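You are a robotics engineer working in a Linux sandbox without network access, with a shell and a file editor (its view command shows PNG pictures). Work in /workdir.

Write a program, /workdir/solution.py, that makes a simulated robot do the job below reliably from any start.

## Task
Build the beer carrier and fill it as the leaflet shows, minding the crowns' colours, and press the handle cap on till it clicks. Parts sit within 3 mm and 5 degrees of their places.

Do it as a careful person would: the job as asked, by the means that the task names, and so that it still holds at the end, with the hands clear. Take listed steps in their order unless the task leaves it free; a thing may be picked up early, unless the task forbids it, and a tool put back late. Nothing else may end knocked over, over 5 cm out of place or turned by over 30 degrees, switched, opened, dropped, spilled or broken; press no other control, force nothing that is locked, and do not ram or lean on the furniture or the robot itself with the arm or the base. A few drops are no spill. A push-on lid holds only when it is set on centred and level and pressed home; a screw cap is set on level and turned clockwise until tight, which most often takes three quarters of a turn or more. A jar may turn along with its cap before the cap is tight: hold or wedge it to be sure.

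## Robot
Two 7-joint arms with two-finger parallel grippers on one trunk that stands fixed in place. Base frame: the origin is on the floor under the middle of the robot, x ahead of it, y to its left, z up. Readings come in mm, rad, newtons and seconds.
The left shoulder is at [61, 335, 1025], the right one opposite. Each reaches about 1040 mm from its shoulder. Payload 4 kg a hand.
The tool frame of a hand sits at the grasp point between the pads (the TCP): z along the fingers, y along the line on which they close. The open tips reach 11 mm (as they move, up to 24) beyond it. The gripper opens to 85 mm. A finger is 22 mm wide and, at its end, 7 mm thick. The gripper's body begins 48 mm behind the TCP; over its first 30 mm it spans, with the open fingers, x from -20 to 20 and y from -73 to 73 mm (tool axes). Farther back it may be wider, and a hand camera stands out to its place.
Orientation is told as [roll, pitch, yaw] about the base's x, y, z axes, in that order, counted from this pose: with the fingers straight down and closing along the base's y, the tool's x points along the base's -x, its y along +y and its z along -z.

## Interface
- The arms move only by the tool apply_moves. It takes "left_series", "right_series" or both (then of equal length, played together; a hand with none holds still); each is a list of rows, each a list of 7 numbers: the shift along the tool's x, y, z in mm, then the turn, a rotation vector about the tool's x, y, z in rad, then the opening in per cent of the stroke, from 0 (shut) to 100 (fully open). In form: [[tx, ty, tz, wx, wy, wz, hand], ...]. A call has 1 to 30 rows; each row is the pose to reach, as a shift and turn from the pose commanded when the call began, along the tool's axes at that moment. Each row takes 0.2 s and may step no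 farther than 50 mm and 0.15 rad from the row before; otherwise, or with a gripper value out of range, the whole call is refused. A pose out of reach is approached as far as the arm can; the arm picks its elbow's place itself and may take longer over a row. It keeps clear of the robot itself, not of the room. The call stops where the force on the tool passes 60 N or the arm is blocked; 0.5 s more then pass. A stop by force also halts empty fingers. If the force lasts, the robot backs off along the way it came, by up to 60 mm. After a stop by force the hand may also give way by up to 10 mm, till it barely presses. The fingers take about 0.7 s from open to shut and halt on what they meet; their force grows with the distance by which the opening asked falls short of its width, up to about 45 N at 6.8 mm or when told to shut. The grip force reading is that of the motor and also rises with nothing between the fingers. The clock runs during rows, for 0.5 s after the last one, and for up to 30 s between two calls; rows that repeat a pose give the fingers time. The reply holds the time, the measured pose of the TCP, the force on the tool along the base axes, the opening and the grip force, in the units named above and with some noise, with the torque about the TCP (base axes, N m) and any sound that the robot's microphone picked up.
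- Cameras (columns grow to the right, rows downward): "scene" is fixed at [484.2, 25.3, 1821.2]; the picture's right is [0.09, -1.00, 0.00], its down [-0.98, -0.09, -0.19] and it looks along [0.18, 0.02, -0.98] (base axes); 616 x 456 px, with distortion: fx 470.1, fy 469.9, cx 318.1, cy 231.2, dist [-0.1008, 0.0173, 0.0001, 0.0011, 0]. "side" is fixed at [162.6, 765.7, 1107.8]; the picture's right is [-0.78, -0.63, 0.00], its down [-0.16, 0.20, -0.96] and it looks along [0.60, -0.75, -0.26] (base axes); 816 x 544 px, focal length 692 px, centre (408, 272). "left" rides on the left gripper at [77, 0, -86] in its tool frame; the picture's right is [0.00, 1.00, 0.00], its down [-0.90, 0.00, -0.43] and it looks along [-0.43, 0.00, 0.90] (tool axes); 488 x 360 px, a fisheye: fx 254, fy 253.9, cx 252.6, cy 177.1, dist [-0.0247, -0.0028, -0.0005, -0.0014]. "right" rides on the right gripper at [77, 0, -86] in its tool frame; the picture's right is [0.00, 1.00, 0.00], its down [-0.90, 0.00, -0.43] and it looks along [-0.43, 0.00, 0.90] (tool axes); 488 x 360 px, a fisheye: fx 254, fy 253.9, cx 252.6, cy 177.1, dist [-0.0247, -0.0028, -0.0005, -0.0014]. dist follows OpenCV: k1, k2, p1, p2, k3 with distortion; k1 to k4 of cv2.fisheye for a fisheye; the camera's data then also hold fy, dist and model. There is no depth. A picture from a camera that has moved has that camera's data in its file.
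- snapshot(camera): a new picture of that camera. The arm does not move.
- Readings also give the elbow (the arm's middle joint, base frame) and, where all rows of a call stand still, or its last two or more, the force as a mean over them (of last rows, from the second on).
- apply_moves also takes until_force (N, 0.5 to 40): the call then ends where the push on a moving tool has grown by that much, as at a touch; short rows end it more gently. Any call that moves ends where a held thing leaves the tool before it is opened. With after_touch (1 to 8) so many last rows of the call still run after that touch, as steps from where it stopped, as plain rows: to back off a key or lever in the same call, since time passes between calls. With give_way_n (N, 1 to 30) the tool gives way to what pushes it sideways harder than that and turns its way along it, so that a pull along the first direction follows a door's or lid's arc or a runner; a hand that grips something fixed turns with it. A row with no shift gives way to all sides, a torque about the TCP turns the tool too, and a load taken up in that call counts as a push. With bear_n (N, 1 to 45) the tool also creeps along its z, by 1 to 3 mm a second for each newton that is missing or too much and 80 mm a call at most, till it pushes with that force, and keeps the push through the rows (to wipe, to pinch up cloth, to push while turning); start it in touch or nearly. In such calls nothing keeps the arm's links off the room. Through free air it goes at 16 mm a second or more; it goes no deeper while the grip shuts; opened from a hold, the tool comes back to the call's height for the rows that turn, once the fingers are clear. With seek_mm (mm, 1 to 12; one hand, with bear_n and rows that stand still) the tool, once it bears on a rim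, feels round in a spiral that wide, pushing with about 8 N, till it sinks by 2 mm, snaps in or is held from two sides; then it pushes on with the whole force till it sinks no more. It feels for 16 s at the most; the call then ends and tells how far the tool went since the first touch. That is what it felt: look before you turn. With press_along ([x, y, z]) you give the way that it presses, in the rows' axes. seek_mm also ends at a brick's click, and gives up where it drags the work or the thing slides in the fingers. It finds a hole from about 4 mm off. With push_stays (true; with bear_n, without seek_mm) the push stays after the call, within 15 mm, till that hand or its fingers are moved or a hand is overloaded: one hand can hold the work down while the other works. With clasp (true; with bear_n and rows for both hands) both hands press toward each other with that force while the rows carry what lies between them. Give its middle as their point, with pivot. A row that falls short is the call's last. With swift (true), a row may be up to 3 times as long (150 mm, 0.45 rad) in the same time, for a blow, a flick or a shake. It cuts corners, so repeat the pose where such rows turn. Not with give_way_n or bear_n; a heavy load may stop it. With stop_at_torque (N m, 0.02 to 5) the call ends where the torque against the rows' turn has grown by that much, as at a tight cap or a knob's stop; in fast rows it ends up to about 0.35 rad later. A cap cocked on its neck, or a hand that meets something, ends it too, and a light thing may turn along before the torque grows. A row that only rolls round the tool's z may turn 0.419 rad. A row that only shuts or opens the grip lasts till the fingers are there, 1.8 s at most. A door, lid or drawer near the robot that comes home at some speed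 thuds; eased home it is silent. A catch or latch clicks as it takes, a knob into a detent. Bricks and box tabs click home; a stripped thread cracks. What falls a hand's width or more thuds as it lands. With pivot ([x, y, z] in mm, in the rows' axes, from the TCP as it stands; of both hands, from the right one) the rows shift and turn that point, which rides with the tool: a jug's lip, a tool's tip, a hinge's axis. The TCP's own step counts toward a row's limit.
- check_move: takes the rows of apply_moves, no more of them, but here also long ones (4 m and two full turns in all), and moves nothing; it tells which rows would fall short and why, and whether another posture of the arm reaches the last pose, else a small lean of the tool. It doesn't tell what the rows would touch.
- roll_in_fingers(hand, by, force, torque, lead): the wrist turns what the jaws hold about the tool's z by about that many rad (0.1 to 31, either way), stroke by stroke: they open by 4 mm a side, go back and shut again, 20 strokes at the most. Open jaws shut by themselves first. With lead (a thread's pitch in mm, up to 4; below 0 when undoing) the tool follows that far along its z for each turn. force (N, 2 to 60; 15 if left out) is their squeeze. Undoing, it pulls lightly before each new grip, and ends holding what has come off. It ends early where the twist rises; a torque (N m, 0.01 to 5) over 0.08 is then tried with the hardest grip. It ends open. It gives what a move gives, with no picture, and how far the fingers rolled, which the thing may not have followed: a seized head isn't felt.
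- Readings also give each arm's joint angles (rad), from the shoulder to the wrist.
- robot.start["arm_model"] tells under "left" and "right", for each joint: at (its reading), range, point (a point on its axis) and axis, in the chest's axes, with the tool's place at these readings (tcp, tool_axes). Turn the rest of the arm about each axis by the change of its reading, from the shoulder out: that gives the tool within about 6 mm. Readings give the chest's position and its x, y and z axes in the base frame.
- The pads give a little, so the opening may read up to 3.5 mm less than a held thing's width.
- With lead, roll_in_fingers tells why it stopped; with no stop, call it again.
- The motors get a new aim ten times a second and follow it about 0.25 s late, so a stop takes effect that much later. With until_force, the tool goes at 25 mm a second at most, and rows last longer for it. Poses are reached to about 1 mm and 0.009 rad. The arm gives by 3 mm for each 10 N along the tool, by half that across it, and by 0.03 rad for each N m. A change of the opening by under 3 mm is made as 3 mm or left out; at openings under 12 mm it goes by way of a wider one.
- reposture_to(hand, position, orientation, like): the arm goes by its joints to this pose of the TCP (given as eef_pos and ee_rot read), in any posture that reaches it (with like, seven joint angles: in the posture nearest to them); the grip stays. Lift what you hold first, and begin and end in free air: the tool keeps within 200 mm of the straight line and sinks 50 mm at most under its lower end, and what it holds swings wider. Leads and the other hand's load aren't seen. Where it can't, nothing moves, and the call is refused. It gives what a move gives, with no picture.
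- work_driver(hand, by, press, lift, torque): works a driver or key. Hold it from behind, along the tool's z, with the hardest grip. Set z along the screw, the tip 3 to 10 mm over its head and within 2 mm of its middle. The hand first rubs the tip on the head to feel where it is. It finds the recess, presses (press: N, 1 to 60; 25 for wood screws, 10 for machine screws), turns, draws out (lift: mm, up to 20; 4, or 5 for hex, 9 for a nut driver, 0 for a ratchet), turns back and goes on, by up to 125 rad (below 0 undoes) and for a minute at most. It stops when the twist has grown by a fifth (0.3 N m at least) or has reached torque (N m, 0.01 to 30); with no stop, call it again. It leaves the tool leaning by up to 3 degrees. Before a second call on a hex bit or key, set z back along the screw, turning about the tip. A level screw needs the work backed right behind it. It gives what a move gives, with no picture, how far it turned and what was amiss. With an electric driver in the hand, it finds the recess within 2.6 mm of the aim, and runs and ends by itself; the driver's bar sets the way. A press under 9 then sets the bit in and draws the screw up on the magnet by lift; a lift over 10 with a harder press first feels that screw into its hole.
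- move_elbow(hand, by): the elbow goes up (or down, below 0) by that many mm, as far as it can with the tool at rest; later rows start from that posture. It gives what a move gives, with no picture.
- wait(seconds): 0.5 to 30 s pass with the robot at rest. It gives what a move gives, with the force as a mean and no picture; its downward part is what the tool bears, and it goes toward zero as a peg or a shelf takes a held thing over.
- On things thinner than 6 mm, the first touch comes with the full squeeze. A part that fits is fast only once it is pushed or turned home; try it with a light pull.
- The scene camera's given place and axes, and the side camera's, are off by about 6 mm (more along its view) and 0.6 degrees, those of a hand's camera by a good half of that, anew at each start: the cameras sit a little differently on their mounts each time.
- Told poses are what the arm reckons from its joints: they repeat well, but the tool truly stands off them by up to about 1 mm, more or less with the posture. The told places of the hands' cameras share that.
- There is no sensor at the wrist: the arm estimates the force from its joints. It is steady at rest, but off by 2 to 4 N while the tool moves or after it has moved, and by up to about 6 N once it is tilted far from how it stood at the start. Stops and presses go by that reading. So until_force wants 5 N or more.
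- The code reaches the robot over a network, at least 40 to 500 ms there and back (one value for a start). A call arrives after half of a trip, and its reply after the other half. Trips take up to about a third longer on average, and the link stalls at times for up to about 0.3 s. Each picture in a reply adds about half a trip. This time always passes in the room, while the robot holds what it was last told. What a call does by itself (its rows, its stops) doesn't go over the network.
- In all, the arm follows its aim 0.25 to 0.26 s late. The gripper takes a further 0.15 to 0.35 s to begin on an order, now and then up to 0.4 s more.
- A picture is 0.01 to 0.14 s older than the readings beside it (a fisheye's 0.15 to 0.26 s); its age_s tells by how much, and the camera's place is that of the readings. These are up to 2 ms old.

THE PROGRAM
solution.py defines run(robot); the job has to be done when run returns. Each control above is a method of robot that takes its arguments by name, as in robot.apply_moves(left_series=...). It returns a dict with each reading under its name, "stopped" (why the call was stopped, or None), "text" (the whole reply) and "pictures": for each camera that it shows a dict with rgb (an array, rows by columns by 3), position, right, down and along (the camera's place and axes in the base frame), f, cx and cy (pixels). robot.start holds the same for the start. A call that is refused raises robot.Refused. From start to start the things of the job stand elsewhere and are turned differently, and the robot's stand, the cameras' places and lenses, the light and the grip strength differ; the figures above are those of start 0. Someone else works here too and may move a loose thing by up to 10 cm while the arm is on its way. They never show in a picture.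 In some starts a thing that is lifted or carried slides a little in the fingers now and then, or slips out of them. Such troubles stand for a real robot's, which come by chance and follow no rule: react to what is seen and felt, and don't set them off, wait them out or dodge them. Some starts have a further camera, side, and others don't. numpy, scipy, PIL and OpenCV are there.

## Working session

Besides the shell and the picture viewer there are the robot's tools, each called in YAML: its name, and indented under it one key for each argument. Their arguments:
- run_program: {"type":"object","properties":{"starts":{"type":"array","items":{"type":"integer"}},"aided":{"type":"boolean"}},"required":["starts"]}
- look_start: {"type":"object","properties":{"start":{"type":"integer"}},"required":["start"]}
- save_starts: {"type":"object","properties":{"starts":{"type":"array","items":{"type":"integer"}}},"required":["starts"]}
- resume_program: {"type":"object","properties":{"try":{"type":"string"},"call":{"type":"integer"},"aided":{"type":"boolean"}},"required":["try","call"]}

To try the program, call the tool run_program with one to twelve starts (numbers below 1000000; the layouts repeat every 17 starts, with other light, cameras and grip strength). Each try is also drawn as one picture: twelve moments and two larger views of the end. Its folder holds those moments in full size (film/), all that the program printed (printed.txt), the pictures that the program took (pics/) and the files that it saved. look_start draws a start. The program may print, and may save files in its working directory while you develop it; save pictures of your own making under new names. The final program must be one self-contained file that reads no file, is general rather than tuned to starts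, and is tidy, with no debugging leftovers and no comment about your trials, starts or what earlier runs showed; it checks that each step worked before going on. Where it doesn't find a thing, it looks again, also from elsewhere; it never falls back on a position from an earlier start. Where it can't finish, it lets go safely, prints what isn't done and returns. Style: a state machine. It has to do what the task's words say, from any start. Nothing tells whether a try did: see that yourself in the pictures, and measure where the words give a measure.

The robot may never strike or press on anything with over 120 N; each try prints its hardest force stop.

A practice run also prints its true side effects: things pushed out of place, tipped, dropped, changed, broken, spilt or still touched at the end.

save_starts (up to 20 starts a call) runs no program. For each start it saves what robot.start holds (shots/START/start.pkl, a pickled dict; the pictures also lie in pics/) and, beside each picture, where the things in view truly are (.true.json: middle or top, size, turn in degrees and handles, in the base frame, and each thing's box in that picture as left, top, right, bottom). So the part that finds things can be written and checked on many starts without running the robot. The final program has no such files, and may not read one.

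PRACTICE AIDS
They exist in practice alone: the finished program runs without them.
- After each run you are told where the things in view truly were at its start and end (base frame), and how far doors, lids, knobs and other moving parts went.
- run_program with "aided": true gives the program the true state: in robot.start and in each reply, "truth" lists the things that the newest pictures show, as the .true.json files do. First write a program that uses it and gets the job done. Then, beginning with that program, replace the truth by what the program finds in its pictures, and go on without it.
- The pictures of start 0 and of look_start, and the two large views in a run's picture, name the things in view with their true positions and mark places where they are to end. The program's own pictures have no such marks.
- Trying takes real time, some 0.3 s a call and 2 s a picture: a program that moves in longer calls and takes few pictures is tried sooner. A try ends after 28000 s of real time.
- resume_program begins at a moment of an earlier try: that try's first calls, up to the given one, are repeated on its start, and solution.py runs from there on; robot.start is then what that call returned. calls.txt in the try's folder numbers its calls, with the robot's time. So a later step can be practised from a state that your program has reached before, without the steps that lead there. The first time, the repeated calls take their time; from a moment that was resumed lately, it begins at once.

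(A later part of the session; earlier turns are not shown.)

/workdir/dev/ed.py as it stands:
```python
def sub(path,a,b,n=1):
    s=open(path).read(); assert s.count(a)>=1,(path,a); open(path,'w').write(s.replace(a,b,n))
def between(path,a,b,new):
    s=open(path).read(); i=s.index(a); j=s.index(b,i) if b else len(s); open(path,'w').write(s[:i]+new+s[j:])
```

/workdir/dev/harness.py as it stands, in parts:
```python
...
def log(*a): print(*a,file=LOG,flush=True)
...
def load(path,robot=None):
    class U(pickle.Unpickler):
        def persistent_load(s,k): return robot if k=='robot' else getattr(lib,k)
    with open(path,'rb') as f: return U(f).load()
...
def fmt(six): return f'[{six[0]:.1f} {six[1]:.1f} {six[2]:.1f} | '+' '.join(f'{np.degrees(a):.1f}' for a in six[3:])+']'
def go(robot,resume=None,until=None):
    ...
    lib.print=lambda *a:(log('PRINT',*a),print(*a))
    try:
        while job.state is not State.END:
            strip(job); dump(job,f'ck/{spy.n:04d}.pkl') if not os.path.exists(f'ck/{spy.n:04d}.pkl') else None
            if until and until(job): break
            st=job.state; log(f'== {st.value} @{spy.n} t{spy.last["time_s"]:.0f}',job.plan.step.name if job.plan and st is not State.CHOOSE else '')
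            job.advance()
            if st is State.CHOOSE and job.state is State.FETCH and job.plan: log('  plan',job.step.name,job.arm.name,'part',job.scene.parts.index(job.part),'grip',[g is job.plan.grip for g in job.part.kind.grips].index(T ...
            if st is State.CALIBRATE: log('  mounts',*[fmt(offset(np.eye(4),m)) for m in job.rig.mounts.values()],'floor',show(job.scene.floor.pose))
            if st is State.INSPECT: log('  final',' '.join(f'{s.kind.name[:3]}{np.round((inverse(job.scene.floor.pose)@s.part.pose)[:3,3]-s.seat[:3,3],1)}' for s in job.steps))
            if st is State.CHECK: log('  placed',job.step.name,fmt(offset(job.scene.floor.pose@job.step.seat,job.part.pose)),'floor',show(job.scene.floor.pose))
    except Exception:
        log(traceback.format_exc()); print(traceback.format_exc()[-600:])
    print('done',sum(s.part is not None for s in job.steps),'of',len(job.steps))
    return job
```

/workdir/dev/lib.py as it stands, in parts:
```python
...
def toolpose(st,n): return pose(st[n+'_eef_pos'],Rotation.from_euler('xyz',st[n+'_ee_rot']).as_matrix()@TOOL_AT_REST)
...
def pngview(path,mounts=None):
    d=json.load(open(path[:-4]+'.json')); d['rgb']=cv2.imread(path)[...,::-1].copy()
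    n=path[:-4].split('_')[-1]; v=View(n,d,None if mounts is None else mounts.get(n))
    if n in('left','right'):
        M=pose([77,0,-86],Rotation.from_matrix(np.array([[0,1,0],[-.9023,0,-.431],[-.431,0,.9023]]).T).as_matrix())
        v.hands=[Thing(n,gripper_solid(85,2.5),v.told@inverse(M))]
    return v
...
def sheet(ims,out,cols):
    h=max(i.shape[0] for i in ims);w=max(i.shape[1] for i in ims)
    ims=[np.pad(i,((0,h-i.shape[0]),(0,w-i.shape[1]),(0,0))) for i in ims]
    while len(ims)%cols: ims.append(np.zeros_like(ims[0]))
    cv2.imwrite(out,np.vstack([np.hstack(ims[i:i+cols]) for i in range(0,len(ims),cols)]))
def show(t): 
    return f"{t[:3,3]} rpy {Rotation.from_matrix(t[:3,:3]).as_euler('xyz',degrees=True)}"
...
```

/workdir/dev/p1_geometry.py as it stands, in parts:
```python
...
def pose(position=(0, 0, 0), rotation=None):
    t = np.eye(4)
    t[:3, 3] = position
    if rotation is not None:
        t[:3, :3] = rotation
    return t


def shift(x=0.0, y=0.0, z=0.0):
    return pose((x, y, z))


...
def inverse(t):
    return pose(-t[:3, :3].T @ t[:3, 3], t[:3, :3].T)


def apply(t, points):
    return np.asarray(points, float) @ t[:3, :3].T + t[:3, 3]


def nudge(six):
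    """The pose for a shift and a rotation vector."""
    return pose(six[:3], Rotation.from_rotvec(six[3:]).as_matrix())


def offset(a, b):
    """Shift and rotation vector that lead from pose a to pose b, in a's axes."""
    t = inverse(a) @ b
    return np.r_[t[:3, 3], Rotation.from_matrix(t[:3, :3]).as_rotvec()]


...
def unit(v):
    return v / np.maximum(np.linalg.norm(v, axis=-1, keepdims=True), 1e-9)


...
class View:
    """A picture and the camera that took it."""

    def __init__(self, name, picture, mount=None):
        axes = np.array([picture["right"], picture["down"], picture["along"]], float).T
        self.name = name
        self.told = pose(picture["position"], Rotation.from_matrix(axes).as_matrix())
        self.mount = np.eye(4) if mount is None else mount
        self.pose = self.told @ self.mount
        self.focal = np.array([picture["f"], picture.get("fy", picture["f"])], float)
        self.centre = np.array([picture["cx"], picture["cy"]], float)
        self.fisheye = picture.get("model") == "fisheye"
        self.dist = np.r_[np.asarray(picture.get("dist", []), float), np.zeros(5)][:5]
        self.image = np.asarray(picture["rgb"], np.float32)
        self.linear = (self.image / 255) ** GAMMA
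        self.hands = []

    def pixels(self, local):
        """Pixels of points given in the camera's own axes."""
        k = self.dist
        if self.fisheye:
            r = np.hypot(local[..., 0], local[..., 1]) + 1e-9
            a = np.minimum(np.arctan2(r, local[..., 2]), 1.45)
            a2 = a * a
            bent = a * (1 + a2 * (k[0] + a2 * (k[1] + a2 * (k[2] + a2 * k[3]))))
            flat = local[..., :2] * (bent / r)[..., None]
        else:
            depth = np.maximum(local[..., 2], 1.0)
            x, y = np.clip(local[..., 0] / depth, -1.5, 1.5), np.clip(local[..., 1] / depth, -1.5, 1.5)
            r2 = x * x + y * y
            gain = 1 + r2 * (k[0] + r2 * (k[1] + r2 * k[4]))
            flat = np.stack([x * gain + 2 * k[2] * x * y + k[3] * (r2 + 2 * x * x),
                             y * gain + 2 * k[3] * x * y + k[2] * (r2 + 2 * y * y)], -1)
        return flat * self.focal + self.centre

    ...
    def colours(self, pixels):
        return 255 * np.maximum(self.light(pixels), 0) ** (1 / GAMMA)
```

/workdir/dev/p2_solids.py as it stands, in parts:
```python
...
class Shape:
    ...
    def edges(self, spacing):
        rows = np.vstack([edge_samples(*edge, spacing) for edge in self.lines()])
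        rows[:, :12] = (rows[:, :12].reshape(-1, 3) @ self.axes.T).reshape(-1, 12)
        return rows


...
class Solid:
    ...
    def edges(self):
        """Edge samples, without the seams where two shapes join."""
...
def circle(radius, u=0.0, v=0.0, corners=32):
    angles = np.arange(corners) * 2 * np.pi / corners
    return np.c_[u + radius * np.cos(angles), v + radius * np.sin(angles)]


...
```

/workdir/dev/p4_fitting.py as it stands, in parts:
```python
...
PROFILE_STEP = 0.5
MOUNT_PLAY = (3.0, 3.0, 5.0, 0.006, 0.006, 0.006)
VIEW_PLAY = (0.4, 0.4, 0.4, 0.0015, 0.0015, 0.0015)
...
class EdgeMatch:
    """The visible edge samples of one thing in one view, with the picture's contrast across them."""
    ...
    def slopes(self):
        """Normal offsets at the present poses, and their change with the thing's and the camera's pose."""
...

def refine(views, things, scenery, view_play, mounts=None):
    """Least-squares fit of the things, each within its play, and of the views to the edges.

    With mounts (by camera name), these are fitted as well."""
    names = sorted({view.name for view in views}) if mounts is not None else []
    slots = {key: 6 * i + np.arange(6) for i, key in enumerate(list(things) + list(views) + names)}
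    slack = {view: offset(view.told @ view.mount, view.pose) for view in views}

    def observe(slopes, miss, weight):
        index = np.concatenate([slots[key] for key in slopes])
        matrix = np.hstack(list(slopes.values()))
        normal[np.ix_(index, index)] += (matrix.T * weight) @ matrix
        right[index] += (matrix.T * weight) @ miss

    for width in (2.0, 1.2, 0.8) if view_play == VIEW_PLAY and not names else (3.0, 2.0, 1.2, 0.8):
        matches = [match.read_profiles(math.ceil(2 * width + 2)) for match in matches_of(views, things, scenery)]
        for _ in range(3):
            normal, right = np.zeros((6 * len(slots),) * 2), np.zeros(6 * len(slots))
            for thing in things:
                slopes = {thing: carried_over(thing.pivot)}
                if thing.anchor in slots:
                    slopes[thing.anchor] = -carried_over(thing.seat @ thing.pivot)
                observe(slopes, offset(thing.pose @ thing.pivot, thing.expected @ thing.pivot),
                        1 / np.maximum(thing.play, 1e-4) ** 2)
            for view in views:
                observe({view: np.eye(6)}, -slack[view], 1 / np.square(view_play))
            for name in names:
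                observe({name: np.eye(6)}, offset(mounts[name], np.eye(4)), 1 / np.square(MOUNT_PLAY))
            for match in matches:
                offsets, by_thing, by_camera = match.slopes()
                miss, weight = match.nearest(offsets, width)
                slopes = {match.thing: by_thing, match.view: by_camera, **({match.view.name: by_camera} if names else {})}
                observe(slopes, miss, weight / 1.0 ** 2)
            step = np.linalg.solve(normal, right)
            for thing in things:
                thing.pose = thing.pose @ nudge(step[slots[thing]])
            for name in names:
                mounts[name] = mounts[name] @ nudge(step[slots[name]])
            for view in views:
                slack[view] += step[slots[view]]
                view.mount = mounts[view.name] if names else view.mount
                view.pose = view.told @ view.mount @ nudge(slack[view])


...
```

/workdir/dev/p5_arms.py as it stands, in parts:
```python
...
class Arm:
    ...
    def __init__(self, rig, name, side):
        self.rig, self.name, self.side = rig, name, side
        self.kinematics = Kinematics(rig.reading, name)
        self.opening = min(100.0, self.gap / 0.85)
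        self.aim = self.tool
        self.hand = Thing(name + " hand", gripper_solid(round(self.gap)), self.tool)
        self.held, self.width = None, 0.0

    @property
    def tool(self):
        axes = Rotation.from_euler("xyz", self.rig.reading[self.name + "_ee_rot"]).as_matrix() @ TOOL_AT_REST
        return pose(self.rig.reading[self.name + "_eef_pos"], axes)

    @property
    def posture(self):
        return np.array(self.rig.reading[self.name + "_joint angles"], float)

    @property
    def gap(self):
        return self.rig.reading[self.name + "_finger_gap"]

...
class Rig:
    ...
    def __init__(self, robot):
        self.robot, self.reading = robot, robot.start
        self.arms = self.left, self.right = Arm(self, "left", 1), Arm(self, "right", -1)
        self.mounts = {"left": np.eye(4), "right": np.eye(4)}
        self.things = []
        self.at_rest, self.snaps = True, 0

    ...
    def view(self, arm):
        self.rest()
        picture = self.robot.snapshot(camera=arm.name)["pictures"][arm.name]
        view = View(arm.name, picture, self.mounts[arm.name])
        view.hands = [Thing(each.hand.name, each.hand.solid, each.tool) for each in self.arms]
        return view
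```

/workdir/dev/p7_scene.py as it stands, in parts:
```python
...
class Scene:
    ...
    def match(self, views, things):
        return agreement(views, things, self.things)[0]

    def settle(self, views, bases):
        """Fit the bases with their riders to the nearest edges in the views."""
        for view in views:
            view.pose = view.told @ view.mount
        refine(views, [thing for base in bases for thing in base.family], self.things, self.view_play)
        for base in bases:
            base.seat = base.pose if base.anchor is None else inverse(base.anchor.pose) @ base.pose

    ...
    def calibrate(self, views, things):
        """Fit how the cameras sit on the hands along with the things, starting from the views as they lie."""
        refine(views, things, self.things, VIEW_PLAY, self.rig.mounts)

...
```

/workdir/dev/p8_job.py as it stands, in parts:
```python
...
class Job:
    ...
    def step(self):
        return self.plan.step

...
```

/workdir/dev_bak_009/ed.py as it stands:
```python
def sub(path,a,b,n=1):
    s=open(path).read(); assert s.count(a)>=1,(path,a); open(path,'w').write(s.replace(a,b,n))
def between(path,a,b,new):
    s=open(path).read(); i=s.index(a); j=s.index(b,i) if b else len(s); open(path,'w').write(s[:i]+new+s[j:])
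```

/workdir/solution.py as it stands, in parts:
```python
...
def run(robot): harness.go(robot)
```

View /workdir/v/a.png

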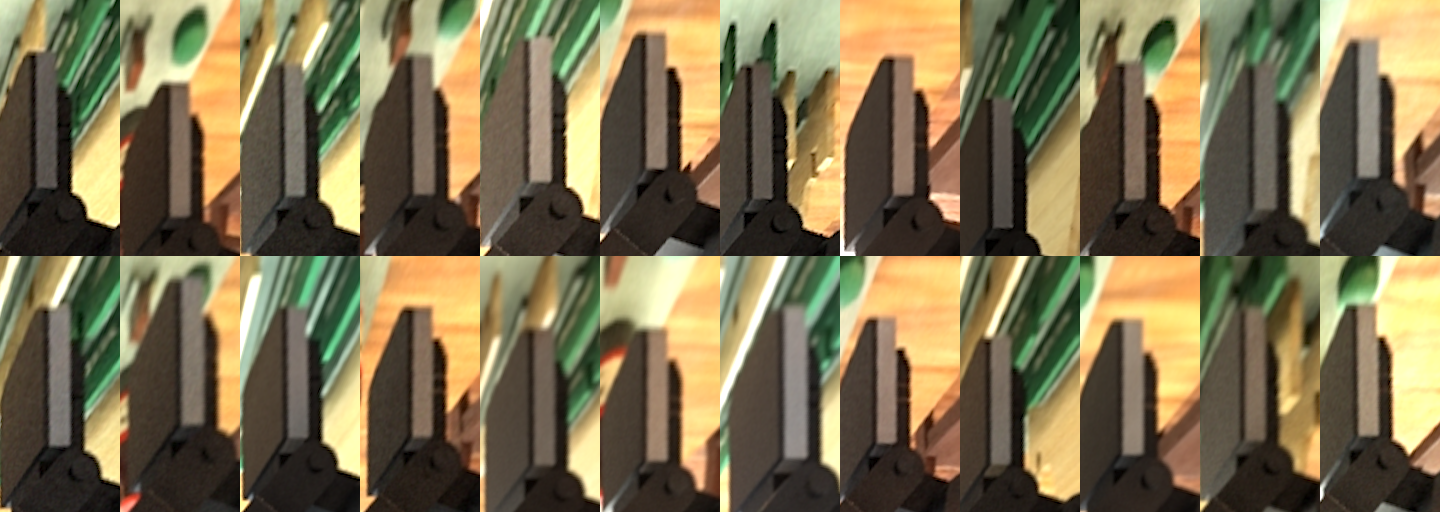

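```bash
cd /workdir/dev; cat > /tmp/e1.py <<'E'
from ed import *
sub('p4_fitting.py','''def refine(views, things, scenery, view_play, mounts=None):
    """Least-squares fit of the things, each within its play, and of the views to the edges.

    With mounts (by camera name), these are fitted as well."""
    names = sorted({view.name for view in views}) if mounts is not None else []
    slots = {key: 6 * i + np.arange(6) for i, key in enumerate(list(things) + list(views) + names)}
''','''class Mount:
    """How a camera sits on its hand, as a change to its told pose.

    Each open finger shows it a light strip between dark borders, which gives linear equations for that change."""

    def __init__(self, view, tool, gap):
        self.slopes, self.misses = np.diag(1 / np.array(MOUNT_PLAY)), np.zeros(6)
        for side in (1, -1):
            root = inverse(view.told) @ tool @ shift(11.0, side * (gap / 2 + 4.4), -26.9)
            seen = self.strip_root(view, root)
            if seen is not None:
                across = (np.eye(3) - np.outer(unit(seen), unit(seen))) / 0.1
                self.slopes = np.vstack([self.slopes, across @ np.c_[np.eye(3), np.cross(np.eye(3), root[:3, 3]).T]])
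                self.misses = np.r_[self.misses, across @ root[:3, 3]]
        self.pose = nudge(np.linalg.lstsq(self.slopes, self.misses, rcond=None)[0])

    @staticmethod
    def strip_root(view, frame):
        """Where the strip seems to begin, in the camera's axes; it should do so at the frame, and run along its z."""
        y, z = np.meshgrid(np.arange(-100, 100) / 10, np.arange(-180, 360) / 10)
        points = apply(frame, np.stack([0 * y, y, z], -1))
        light = np.maximum(view.light(view.pixels(points)).mean(-1), 0) + 0.002

        def patch(width, length, aside, ahead):
            return np.roll(cv2.blur(light, (width, length)), (-ahead, -aside), (0, 1))

        sides = np.maximum(patch(8, 150, 34, 90), patch(8, 150, -34, 90))
        contrast = np.minimum(patch(30, 150, 0, 90) / sides, patch(30, 20, 0, 20) / patch(30, 20, 0, -20))
        contrast[(np.abs(y) > 6) | (np.abs(z) > 14)] = 0
        row, column = np.unravel_index(contrast.argmax(), contrast.shape)
        if contrast[row, column] < 1.3:
            return None
        rise = np.gradient(cv2.GaussianBlur(light[row + 20:row + 170].mean(0)[None], (0, 0), 3)[0])
        column += (rise[column - 36:column].argmax() + rise[column:column + 36].argmin() - 36) // 2
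        rise = np.gradient(cv2.GaussianBlur(light[:, column - 12:column + 13].mean(1)[None], (0, 0), 3)[0])
        return points[row - 25 + rise[row - 25:row + 25].argmax(), column]


def refine(views, things, scenery, view_play, calibrating=False):
    """Least-squares fit of the things, each within its play, and of the views to the edges.

    When calibrating, the cameras' mounts are fitted as well."""
    mounts = list({view.mount for view in views}) if calibrating else []
    slots = {key: 6 * i + np.arange(6) for i, key in enumerate(list(things) + list(views) + mounts)}
''')
sub('p4_fitting.py','offset(view.told @ view.mount, view.pose)','offset(view.mounted, view.pose)')
sub('p4_fitting.py','view_play == VIEW_PLAY and not names','view_play == VIEW_PLAY and not mounts')
sub('p4_fitting.py','''            for name in names:
                observe({name: np.eye(6)}, offset(mounts[name], np.eye(4)), 1 / np.square(MOUNT_PLAY))
''','''            for mount in mounts:
                observe({mount: mount.slopes}, mount.misses - mount.slopes @ offset(np.eye(4), mount.pose), 1.0)
''')
sub('p4_fitting.py','''**({match.view.name: by_camera} if names else {})}
                observe(slopes, miss, weight / 1.0 ** 2)''','''**({match.view.mount: by_camera} if mounts else {})}
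                observe(slopes, miss, weight)''')
sub('p4_fitting.py','''            for name in names:
                mounts[name] = mounts[name] @ nudge(step[slots[name]])
''','''            for mount in mounts:
                mount.pose = mount.pose @ nudge(step[slots[mount]])
''')
sub('p4_fitting.py','''                view.mount = mounts[view.name] if names else view.mount
                view.pose = view.told @ view.mount @ nudge(slack[view])''','''                view.pose = view.mounted @ nudge(slack[view])''')
sub('p1_geometry.py','''    def __init__(self, name, picture, mount=None):''','''    def __init__(self, picture, mount=None):''')
sub('p1_geometry.py','''        self.name = name
''','')
sub('p1_geometry.py','''        self.mount = np.eye(4) if mount is None else mount
        self.pose = self.told @ self.mount
''','''        self.mount = mount
        self.pose = self.mounted
''')
sub('p1_geometry.py','''    def pixels(self, local):''','''    @property
    def mounted(self):
        return self.told if self.mount is None else self.told @ self.mount.pose

    def pixels(self, local):''')
sub('p5_arms.py','''        self.held, self.width = None, 0.0
''','''        self.mount = Mount(View(rig.reading["pictures"][name]), self.tool, self.gap)
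        self.held, self.width = None, 0.0
''')
sub('p5_arms.py','''        self.mounts = {"left": np.eye(4), "right": np.eye(4)}
''','')
sub('p5_arms.py','View(arm.name, picture, self.mounts[arm.name])','View(picture, arm.mount)')
sub('p7_scene.py','view.pose = view.told @ view.mount','view.pose = view.mounted',9)
sub('p7_scene.py','VIEW_PLAY, self.rig.mounts)','VIEW_PLAY, calibrating=True)')
sub('harness.py',"for m in job.rig.mounts.values()]","for m in (a.mount.pose for a in job.rig.arms)]")
sub('lib.py',"v=View(n,d,None if mounts is None else mounts.get(n))","v=View(d,None if mounts is None else mounts.get(n)); v.name=n")
E
python /tmp/e1.py
cat > t15.py <<'E'
from harness import *
import glob,re
for d in sorted(glob.glob('/workdir/runs/00[89]*')):
    out=d[-11:]
    for h in('left','right'):
        v=pngview(f'{d}/pics/000_{h}.png'); t=time.time(); m=Mount(v,v.hands[0].pose,85.15)
        out+=f' {fmt(offset(np.eye(4),m.pose))} {len(m.misses)}'
    print(out,f'{time.time()-t:.2f}'); print('   ',[l for l in open(d+'/log.txt') if 'mounts' in l][-1][:90])
E
OMP_NUM_THREADS=1 python t15.py
```

```text
Traceback (most recent call last):
  File "/tmp/e1.py", line 1, in <module>
    from ed import *
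ModuleNotFoundError: No module named 'ed'
Traceback (most recent call last):
  File "/workdir/dev/t15.py", line 6, in <module>
    v=pngview(f'{d}/pics/000_{h}.png'); t=time.time(); m=Mount(v,v.hands[0].pose,85.15)
                                                         ^^^^^
NameError: name 'Mount' is not defined. Did you mean: 'round'?
```

```bash
cd /workdir/dev; python - < /tmp/e1.py; OMP_NUM_THREADS=1 python t15.py
```

```text
/008_start0 [2.5 0.4 -3.7 | -0.0 0.1 0.2] 12 [1.2 -2.5 3.1 | 0.1 -0.0 -0.1] 12 0.03
      mounts [3.3 -0.2 -1.8 | -0.2 -0.2 0.1] [2.8 -3.4 3.3 | -0.4 -0.3 -0.0] floor [596.35  31
/008_start2 [1.9 3.0 -0.3 | -0.1 -0.0 -0.2] 12 [-1.1 3.1 -5.5 | -0.1 -0.0 -0.0] 12 0.03
      mounts [3.4 2.6 1.6 | 0.1 -0.3 -0.0] [-0.6 2.9 -5.4 | -0.1 -0.2 -0.1] floor [603.98  28.
/008_start5 [1.8 1.2 6.3 | -0.0 0.1 0.1] 12 [-3.1 1.2 -3.9 | -0.0 -0.0 0.2] 12 0.03
      mounts [2.6 1.2 7.0 | -0.3 0.1 0.0] [-4.3 0.4 -3.4 | -0.0 0.5 -0.1] floor [596.32  21.56
/008_start9 [0.1 1.9 7.1 | -0.0 0.1 0.2] 12 [-0.7 -0.9 -7.7 | -0.0 -0.0 0.0] 12 0.03
      mounts [0.0 0.0 0.0 | 0.0 0.0 0.0] [0.0 0.0 0.0 | 0.0 0.0 0.0] floor [607.61  18.53 739.
/009_start0 [2.5 0.4 -3.7 | -0.0 0.1 0.2] 12 [1.2 -2.5 3.1 | 0.1 -0.0 -0.1] 12 0.03
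      mounts [3.0 -0.2 -1.3 | -0.2 -0.1 0.1] [2.5 -3.4 3.6 | -0.4 -0.2 -0.0] floor [596.89  29
009_start18 [-1.7 -1.5 5.8 | 0.0 -0.0 0.1] 12 [0.5 2.4 -7.8 | -0.1 -0.1 -0.2] 12 0.03
      mounts [-0.2 -1.4 8.6 | 0.1 -0.2 0.1] [0.5 2.2 -7.5 | -0.2 0.0 -0.4] floor [594.02  28.3
009_start20 [-0.1 -1.1 1.5 | 0.0 -0.0 -0.0] 9 [-1.2 -0.1 9.1 | 0.0 0.2 0.5] 12 0.02
      mounts [5.0 1.8 12.8 | -0.3 0.1 0.1] [0.0 -1.3 8.7 | -0.3 0.2 0.4] floor [602.66  22.22 
009_start21 [-1.5 -1.0 -3.4 | 0.0 -0.0 0.0] 12 [1.3 2.9 5.4 | -0.0 0.1 0.1] 12 0.02
      mounts [-1.5 -0.8 -2.5 | -0.3 0.3 0.1] [2.5 1.4 5.7 | -0.1 0.1 0.2] floor [582.97  26.91
009_start23 [-4.5 3.9 -5.9 | -0.1 0.0 0.4] 12 [2.2 2.8 -1.0 | -0.1 0.1 0.1] 12 0.02
      mounts [-3.7 5.9 -3.6 | 0.3 -0.1 0.2] [1.8 1.2 0.9 | -0.4 0.4 -0.1] floor [601.09  30.77
009_start24 [-3.3 -0.3 -8.1 | -0.0 -0.2 -0.3] 12 [-1.3 0.7 -2.0 | -0.0 0.0 0.1] 12 0.02
      mounts [-4.0 -0.2 -5.6 | -0.5 -0.2 -0.3] [0.2 -0.9 -2.1 | -0.2 -0.0 0.0] floor [598.32  
/009_start5 [1.8 1.2 6.3 | -0.0 0.1 0.1] 12 [-3.1 1.2 -3.9 | -0.0 -0.0 0.2] 12 0.03
      mounts [2.7 0.8 7.5 | -0.4 0.1 0.0] [-4.1 0.3 -3.1 | -0.0 0.5 -0.1] floor [596.11  23.64
/009_start9 [0.1 1.9 7.1 | -0.0 0.1 0.2] 12 [-0.7 -0.9 -7.7 | -0.0 -0.0 0.0] 12 0.03
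      mounts [0.9 1.0 9.8 | -0.4 0.1 -0.0] [-0.1 -0.4 -7.6 | 0.2 0.1 -0.1] floor [602.17  14.8
```

```bash
cd /workdir/dev; python - <<'E'
from ed import *
sub('p4_fitting.py','np.meshgrid(np.arange(-100, 100) / 10, np.arange(-180, 360) / 10)','np.meshgrid(np.arange(-140, 140) / 10, np.arange(-260, 420) / 10)')
sub('p4_fitting.py','contrast[(np.abs(y) > 6) | (np.abs(z) > 14)] = 0','contrast[(np.abs(y) > 10) | (np.abs(z) > 22)] = 0')
sub('p4_fitting.py','MOUNT_PLAY = (3.0, 3.0, 5.0,','MOUNT_PLAY = (3.0, 3.0, 6.0,')
E
cat > t13.py <<'E'
"""Bundle adjustment over many views of a run; how far is it from what the finger strips say?"""
import glob,sys,multiprocessing as mp,lib
from harness import *
def one(run):
    fs=sorted(glob.glob(run+'/fit/*.pkl')); data=[load(f) for f in fs[:32]]
    sc=data[11][0]; views=[]; M={}; F={}
    for h in('left','right'):
        v=pngview(f'{run}/pics/000_{h}.png'); M[h]=Mount(v,v.hands[0].pose,85.15); F[h]=copy.copy(M[h]); M[h].pose=sc.rig.mounts[h]
        M[h].slopes,M[h].misses=M[h].slopes[:6],M[h].misses[:6]
    names=lambda s:[s.floor,s.rack,s.mat]+s.parts
    for i,(s,vs,b,k) in enumerate(data[2:],2):
        for v in vs:
            v.use=[t for t,u in zip(names(sc),names(s)) if (t is sc.floor and i<11) or t in(sc.rack,sc.mat) or (u.anchor in(s.rack,s.mat) and t.anchor is not None)]
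            v.block=[u for t,u in zip(names(sc),names(s)) if t not in v.use]
            v.mount=M[v.name]; v.pose=v.mounted; views.append(v)
    lib.matches_of=lambda vs,ts,scn:[m for m in(EdgeMatch(v,t,v.use+v.block) for v in vs for t in v.use) if m.count>=4]
    for t in(sc.floor,sc.rack,sc.mat): t.play=np.array((20,20,2,.003,.003,.2))
    out=run[-11:]
    for use in(0,1):
        if use:
            for h in M: M[h].slopes,M[h].misses=F[h].slopes,F[h].misses
        for _ in range(2): refine(views,sc.things,sc.things,(.7,.7,.7,.0015,.0015,.0015),True)
        out+='\n  z '+str(np.round([t.pose[2,3] for t in(sc.floor,sc.rack,sc.mat)],1))
        for h in M:
            out+=f' {h} {fmt(offset(F[h].pose,M[h].pose))} res {np.round((F[h].misses-F[h].slopes@offset(np.eye(4),M[h].pose))[6:].reshape(-1,3).mean(0)*.1,1)}'
            out+=' slack '+str(np.round(np.mean([(v.pose-v.mounted)[:3,3] for v in views if v.name==h],0),1))
    return out
import copy
if __name__=='__main__':
    with mp.Pool(2) as p: print('\n'.join(p.map(one,[r for r in sorted(glob.glob('/workdir/runs/009_*')) if '23' not in r],1)))
E
time OMP_NUM_THREADS=1 python t13.py
```

```text
/009_start0
  z [740.5 740.3 741.1] left [0.5 -0.6 0.9 | -0.1 -0.3 0.1] res [-0.   0.6 -0.4] slack [ 0.2 -0.  -0.1] right [1.3 -0.5 -0.8 | -0.5 -0.1 0.2] res [-0.7 -0.4  0.4] slack [-0.1  0.   0. ]
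  z [740.5 740.4 741. ] left [0.5 -0.2 0.4 | -0.1 -0.3 0.1] res [ 0.   0.1 -0.1] slack [ 0.6  0.2 -0.4] right [0.6 -0.7 -0.1 | -0.4 -0.2 0.2] res [-0.1 -0.   0.1] slack [-0.5 -0.2  0.4]
009_start18
  z [740.1 740.2 740.4] left [1.3 -0.1 1.6 | 0.1 -0.2 0.1] res [-0.7  0.7 -0.7] slack [ 0.2 -0.4 -0.2] right [-0.2 0.1 -0.4 | -0.1 0.1 -0.1] res [-0.1 -0.3  0.2] slack [-0.2  0.4  0.2]
  z [740.5 740.8 740.8] left [0.6 0.2 0.3 | 0.1 -0.2 0.1] res [-0.1  0.  -0.1] slack [ 0.5 -0.7 -0.7] right [-0.2 -0.1 -0.3 | -0.1 0.1 -0.1] res [ 0.  -0.1  0.1] slack [-0.5  0.6  0.6]
009_start20
  z [741.1 740.9 741.1] left [6.0 7.9 6.3 | -0.4 -3.4 -6.6] res [-3.6 -5.8  1.1] slack [-0.1  0.1 -0.2] right [1.1 -0.8 -1.6 | -0.4 0.1 0.1] res [-1.  -0.3  0.6] slack [ 0.1 -0.1  0.2]
  z [741.8 740.7 741.3] left [1.2 0.7 3.7 | -0.9 -2.9 -5.4] res [-0.2 -0.6 -0.3] slack [-0.6 -0.6 -1.7] right [-0.2 -1.0 -0.3 | -0.5 0.3 0.7] res [0.1 0.1 0.1] slack [0.6 0.6 1.6]
009_start21
  z [740.4 740.4 740.1] left [-0.9 0.2 0.5 | -0.2 0.3 0.2] res [ 0.4 -0.3  0. ] slack [-0.5  0.2 -0.3] right [0.1 -1.0 0.0 | -0.1 0.0 0.2] res [-0.   0.7 -0.2] slack [ 0.5 -0.2  0.2]
  z [740.5 740.4 740.4] left [-0.5 -0.2 0.3 | -0.2 0.3 0.1] res [ 0.1 -0.1 -0. ] slack [-0.8  0.3 -0.3] right [0.1 -0.3 -0.1 | -0.1 0.0 0.2] res [-0.   0.1  0. ] slack [ 0.8 -0.3  0.3]
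009_start24
  z [740.4 740.5 740.5] left [-0.9 0.8 2.4 | -0.4 0.1 0.1] res [ 0.7 -0.6 -0.3] slack [-0.4  0.3 -0.2] right [0.4 -1.1 -0.9 | -0.1 0.0 -0.0] res [-0.4  0.6  0.1] slack [ 0.4 -0.3  0.2]
  z [740.7 740.7 740.7] left [-0.2 -0.3 1.2 | -0.5 0.0 0.0] res [ 0.1 -0.1 -0.2] slack [-0.5  0.5 -0.7] right [-0.0 -0.4 -0.5 | -0.1 0.0 -0.0] res [-0.   0.1  0.1] slack [ 0.5 -0.5  0.7]
/009_start5
  z [739.8 740.4 739.3] left [0.5 0.1 0.8 | -0.3 0.0 0.0] res [-0.4 -0.3 -0.1] slack [-0.1 -0.2 -0.2] right [-1.7 -0.7 0.6 | 0.0 0.6 -0.2] res [ 0.4  0.8 -0.4] slack [0.1 0.2 0.2]
  z [740.2 740.6 739.8] left [0.0 -0.3 0.3 | -0.3 0.0 0.0] res [-0.1 -0.1 -0. ] slack [-0.4 -0.5 -0.2] right [-1.3 -0.1 0.0 | 0.0 0.6 -0.2] res [ 0.1  0.1 -0. ] slack [0.4 0.4 0.2]
/009_start9
  z [740.8 740.3 741.2] left [0.5 -1.4 1.4 | -0.4 0.1 -0.0] res [-0.5  1.  -0.6] slack [ 0.1 -0.  -0.1] right [0.3 0.3 -1.2 | 0.2 0.3 0.1] res [-0.5 -0.3  0.3] slack [-0.1  0.   0.1]
  z [740.8 740.5 741.2] left [-0.2 -0.5 0.5 | -0.4 0.1 -0.1] res [-0.   0.1 -0.1] slack [ 0.6 -0.1 -0.6] right [-0.3 0.2 -0.4 | 0.2 0.2 0.1] res [-0.  -0.   0.1] slack [-0.6  0.   0.5]
real	2m8.292s
user	3m37.174s
sys	0m0.907s
```

```bash
cd /workdir/dev; cat > t14.py <<'E'
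from lib import *
ims=[]
for f in ['009_start20/pics/000_left','009_start20/pics/000_right','009_start18/pics/000_left']:
    v=pngview(f'/workdir/runs/{f}.png'); hand=v.hands[0].pose
    for s in(1,-1):
        root=inverse(v.told)@hand@shift(11,s*47,-26.9); p=Mount.strip_root(v,root)
        y,z=np.meshgrid(np.arange(-14,14,.15),np.arange(42,-26,-.15))
        im=v.colours(v.pixels(apply(root,np.stack([0*y,y,z],-1))))
        im=np.ascontiguousarray(np.clip(im*1.5,0,255).astype(np.uint8)[...,::-1])
        if p is not None:
            p=apply(inverse(root),p); print(p); cv2.circle(im,(int((p[1]+14)/.15),int((42-p[2])/.15)),3,(0,255,0),-1)
        ims.append(im)
sheet(ims,'/workdir/v/a.png',6)
E
OMP_NUM_THREADS=1 python t14.py
```

```text
[-0.  -0.2 -2.2]
[  0.    4.4 -18.2]
[-0.   4.5 -4.4]
[ 0.  -1.3 -5.8]
[ 0.   2.5 -5. ]
[ 0.   1.  -5.1]
```

View /workdir/v/a.png

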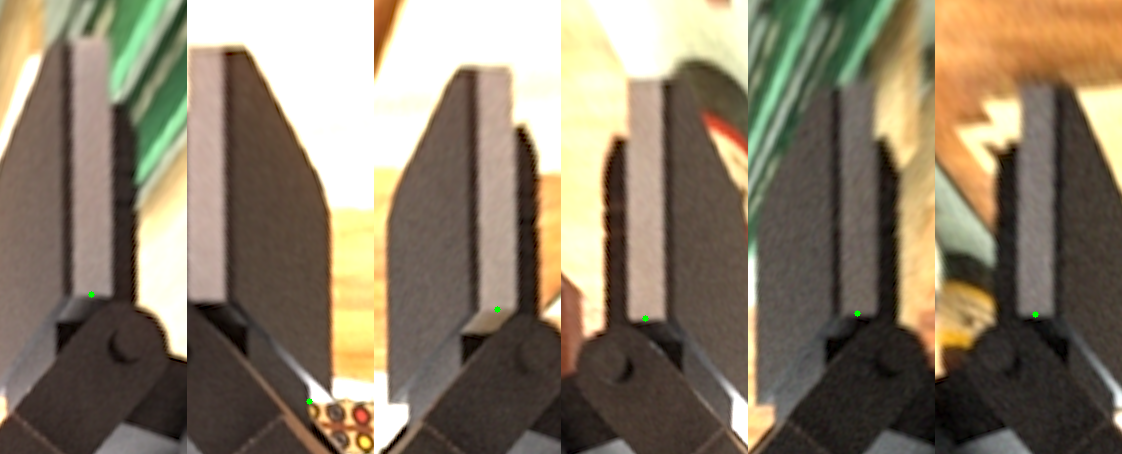

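```bash
cd /workdir/dev; python - <<'E'
from ed import *
between('p4_fitting.py','class Mount:','def refine(','''class Mount:
    """How a camera sits on its hand, as a change to its told pose."""

    def __init__(self, view, tool, gap):
        self.roots = {side: inverse(view.told) @ tool @ shift(11.0, side * (gap / 2 + 4.4), -26.9) for side in (1, -1)}
        self.read_fingers([view])
        self.pose = nudge(np.linalg.lstsq(self.slopes, self.misses, rcond=None)[0])

    def read_fingers(self, views):
        """Set up linear equations for the change from the light strips that the open fingers show."""
        slopes, misses = [np.diag(1 / np.array(MOUNT_PLAY))], [np.zeros(6)]
        for side, root in self.roots.items():
            sight = unit(np.median([self.strip_root(view, root, side) for view in views], 0))
            across = (np.eye(3) - np.outer(sight, sight)) / 0.1
            slopes.append(across @ np.c_[np.eye(3), np.cross(np.eye(3), root[:3, 3]).T])
            misses.append(across @ root[:3, 3])
        credible = np.linalg.lstsq(np.vstack(slopes), np.hstack(misses), rcond=None)[1][0] < 40
        self.slopes, self.misses = (np.vstack(slopes), np.hstack(misses)) if credible else (slopes[0], misses[0])

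    @staticmethod
    def strip_root(view, frame, side):
        """Where a strip seems to begin, in the camera's axes; it should do so at the frame and run along its z."""
        y, z = np.meshgrid(np.arange(-210, 210) / 10, np.arange(-260, 420) / 10)
        points = apply(frame, np.stack([0 * y, side * y, z], -1))
        light = np.maximum(view.light(view.pixels(points)).mean(-1), 0) + 0.002

        def patch(width, length, aside, ahead):
            return np.roll(cv2.blur(light, (width, length)), (-ahead, -aside), (0, 1))

        def rise(profile):
            return np.gradient(cv2.GaussianBlur(profile[None], (0, 0), 3)[0])

        borders = np.maximum(patch(8, 150, 34, 90), patch(8, 150, -34, 90))
        contrast = np.minimum(patch(30, 150, 0, 90) / borders, patch(14, 20, 10, 20) / patch(14, 20, 10, -20))
        row, column = np.unravel_index((contrast * (np.abs(y) < 17) * (np.abs(z) < 22)).argmax(), y.shape)
        across = rise(light[row + 20:row + 170].mean(0))
        column += (across[column - 36:column].argmax() + across[column:column + 36].argmin() - 36) // 2
        along = rise(light[:, column + 4:column + 18].mean(1))
        return points[row - 25 + along[row - 25:row + 25].argmax(), column]


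''')
E
cat > t15.py <<'E'
from harness import *
import glob,re
for d in sorted(glob.glob('/workdir/runs/009*')):
    out=d[-11:]; cal=[load(f)[1][0] for f in sorted(glob.glob(d+'/fit/*.pkl'))[2:10]]
    for h in('left','right'):
        v=pngview(f'{d}/pics/000_{h}.png'); t=time.time(); m=Mount(v,v.hands[0].pose,85.15)
        out+=f'\n  {fmt(offset(np.eye(4),m.pose))} {len(m.misses)} '+' '.join(str(np.round(apply(inverse(r),m.strip_root(u,r,s))[1:],1)) for s,r in m.roots.items() for u in [v]+[c for c in cal if c.name==h])
    print(out)
for n in range(17):
    st=pickle.load(open(f'/workdir/shots/{n}/start.pkl','rb')); print([len(Mount(View(st['pictures'][h]),toolpose(st,h),st[h+'_finger_gap']).misses) for h in('left','right')],end='')
E
OMP_NUM_THREADS=1 python t15.py
```

```text
/009_start0
  [2.4 0.4 -3.8 | -0.0 0.1 0.2] 12 [-3.3  2.7] [-3.3  2.7] [-3.3  2.7] [-3.3  2.6] [-3.3  2.7] [-1.5  2.2] [-1.5  2.2] [-1.5  2.2] [-1.5  2.2] [-1.5  2.2]
  [1.2 -2.5 3.1 | 0.1 -0.0 -0.1] 12 [-2.  -4.9] [-1.9 -4.9] [-2.  -4.9] [-2.  -4.9] [-2.  -4.9] [-0.6 -4.7] [-0.6 -4.7] [-0.6 -4.7] [-0.6 -4.7] [-0.6 -4.7]
009_start18
  [-1.7 -1.5 5.9 | 0.0 -0.0 0.0] 12 [ 2.6 -5.1] [ 2.5 -5.1] [ 2.5 -5.1] [ 2.6 -5.1] [ 2.6 -5.1] [ 1.  -5.1] [ 1.  -5.2] [ 1.  -5.1] [ 1.  -5.1] [ 1.  -5.2]
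  [0.4 2.4 -7.9 | -0.1 -0.1 -0.2] 12 [-1.4  6.8] [-1.4  6.8] [-1.4  6.8] [-1.4  6.8] [-2.   6.9] [0.3 7.3] [0.3 7.3] [0.3 7.3] [0.3 7.3] [1.  7.3]
009_start20
  [5.0 2.6 10.7 | -0.0 0.2 0.2] 12 [-0.2 -2.2] [-0.2 -2.2] [-0.2 -2.3] [-0.2 -2.2] [-15.   17.3] [-11.3  -2.9] [-11.3  -3. ] [-11.3  -3. ] [-11.3  -3. ] [-11.3  -3.1]
  [-1.2 -0.0 9.0 | 0.0 0.3 0.6] 12 [ 4.5 -4.2] [ 4.5 -4.4] [ 4.5 -4.4] [ 4.5 -4.4] [ 4.5 -4.5] [-1.3 -5.8] [-1.3 -5.9] [-1.3 -5.9] [-1.3 -5.9] [-1.3 -6. ]
009_start21
  [-1.6 -1.0 -3.6 | 0.0 -0.0 0.1] 12 [-0.1  0.6] [0.  0.6] [-0.1  0.5] [-0.1  0.5] [0.  0.6] [3.3 0.5] [3.3 0.5] [3.2 0.5] [3.2 0.5] [3.2 0.5]
  [1.3 2.9 5.4 | -0.0 0.1 0.1] 12 [2.4 1.2] [2.4 1.2] [2.4 1.1] [2.4 1.1] [2.4 1.2] [-5.3  0.8] [-5.2  0.8] [-5.2  0.8] [-5.3  0.7] [-5.3  0.7]
009_start23
  [-4.5 3.9 -6.0 | -0.1 0.0 0.4] 12 [5.8 8.7] [5.8 8.7] [5.8 8.7] [5.8 8.7] [5.8 8.7] [4.3 7.8] [4.3 7.8] [4.3 7.8] [4.3 7.8] [4.3 7.8]
  [2.1 2.8 -1.0 | -0.1 0.1 0.1] 12 [-0.7  4.4] [-0.7  4.4] [-0.7  4.4] [-0.7  4.5] [-0.7  4.4] [-3.8  4. ] [-3.9  3.9] [-3.9  3.9] [-3.9  3.9] [-4.   3.9]
009_start24
  [-3.3 -0.3 -8.2 | -0.0 -0.2 -0.3] 12 [0.6 3.3] [0.6 3.4] [0.6 3.4] [0.6 3.4] [0.6 3.3] [5.7 4. ] [5.7 4. ] [5.7 3.9] [5.7 3.9] [5.7 3.9]
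  [-1.3 0.7 -2.1 | -0.0 0.0 0.1] 12 [1.2 2.1] [1.2 1.9] [1.2 1.8] [1.2 1.9] [1.2 1.7] [1.6 1.8] [1.5 1.7] [1.5 1.7] [1.5 1.7] [1.5 1.6]
/009_start5
  [1.7 1.2 6.2 | -0.0 0.1 0.1] 12 [ 0.9 -1.7] [ 0.9 -1.7] [ 0.9 -1.6] [ 0.9 -1.6] [ 0.9 -1.6] [-4.7 -2. ] [-4.7 -2.1] [-4.7 -2.1] [-4.8 -2. ] [-4.7 -2.1]
  [-3.1 1.1 -4.0 | -0.0 -0.0 0.2] 12 [2.9 3.7] [2.9 3.8] [2.9 3.8] [2.9 3.8] [2.3 3.8] [3.8 3.3] [3.7 3.2] [3.8 3.3] [3.7 3.2] [14.  24.2]
/009_start9
  [0.1 1.8 7.0 | -0.0 0.1 0.2] 12 [ 3.6 -1.2] [ 3.6 -1.3] [ 3.6 -1.2] [ 3.6 -1.3] [ 3.6 -1.3] [-3.6 -1.7] [-3.6 -1.7] [-3.6 -1.7] [-3.6 -1.7] [-3.6 -1.8]
  [-0.7 -0.9 -7.7 | 0.0 -0.0 0.0] 12 [-2.   2.8] [-2.   2.8] [-2.   2.8] [-2.   2.8] [-2.   2.8] [3.5 2.7] [3.5 2.6] [3.5 2.7] [3.5 2.6] [3.5 2.5]
[12, 12][12, 12][12, 12][12, 12][12, 12][12, 12][12, 12][12, 12][12, 12][12, 12][12, 12][12, 12][12, 12][12, 12][12, 12][12, 12][12, 12]
```

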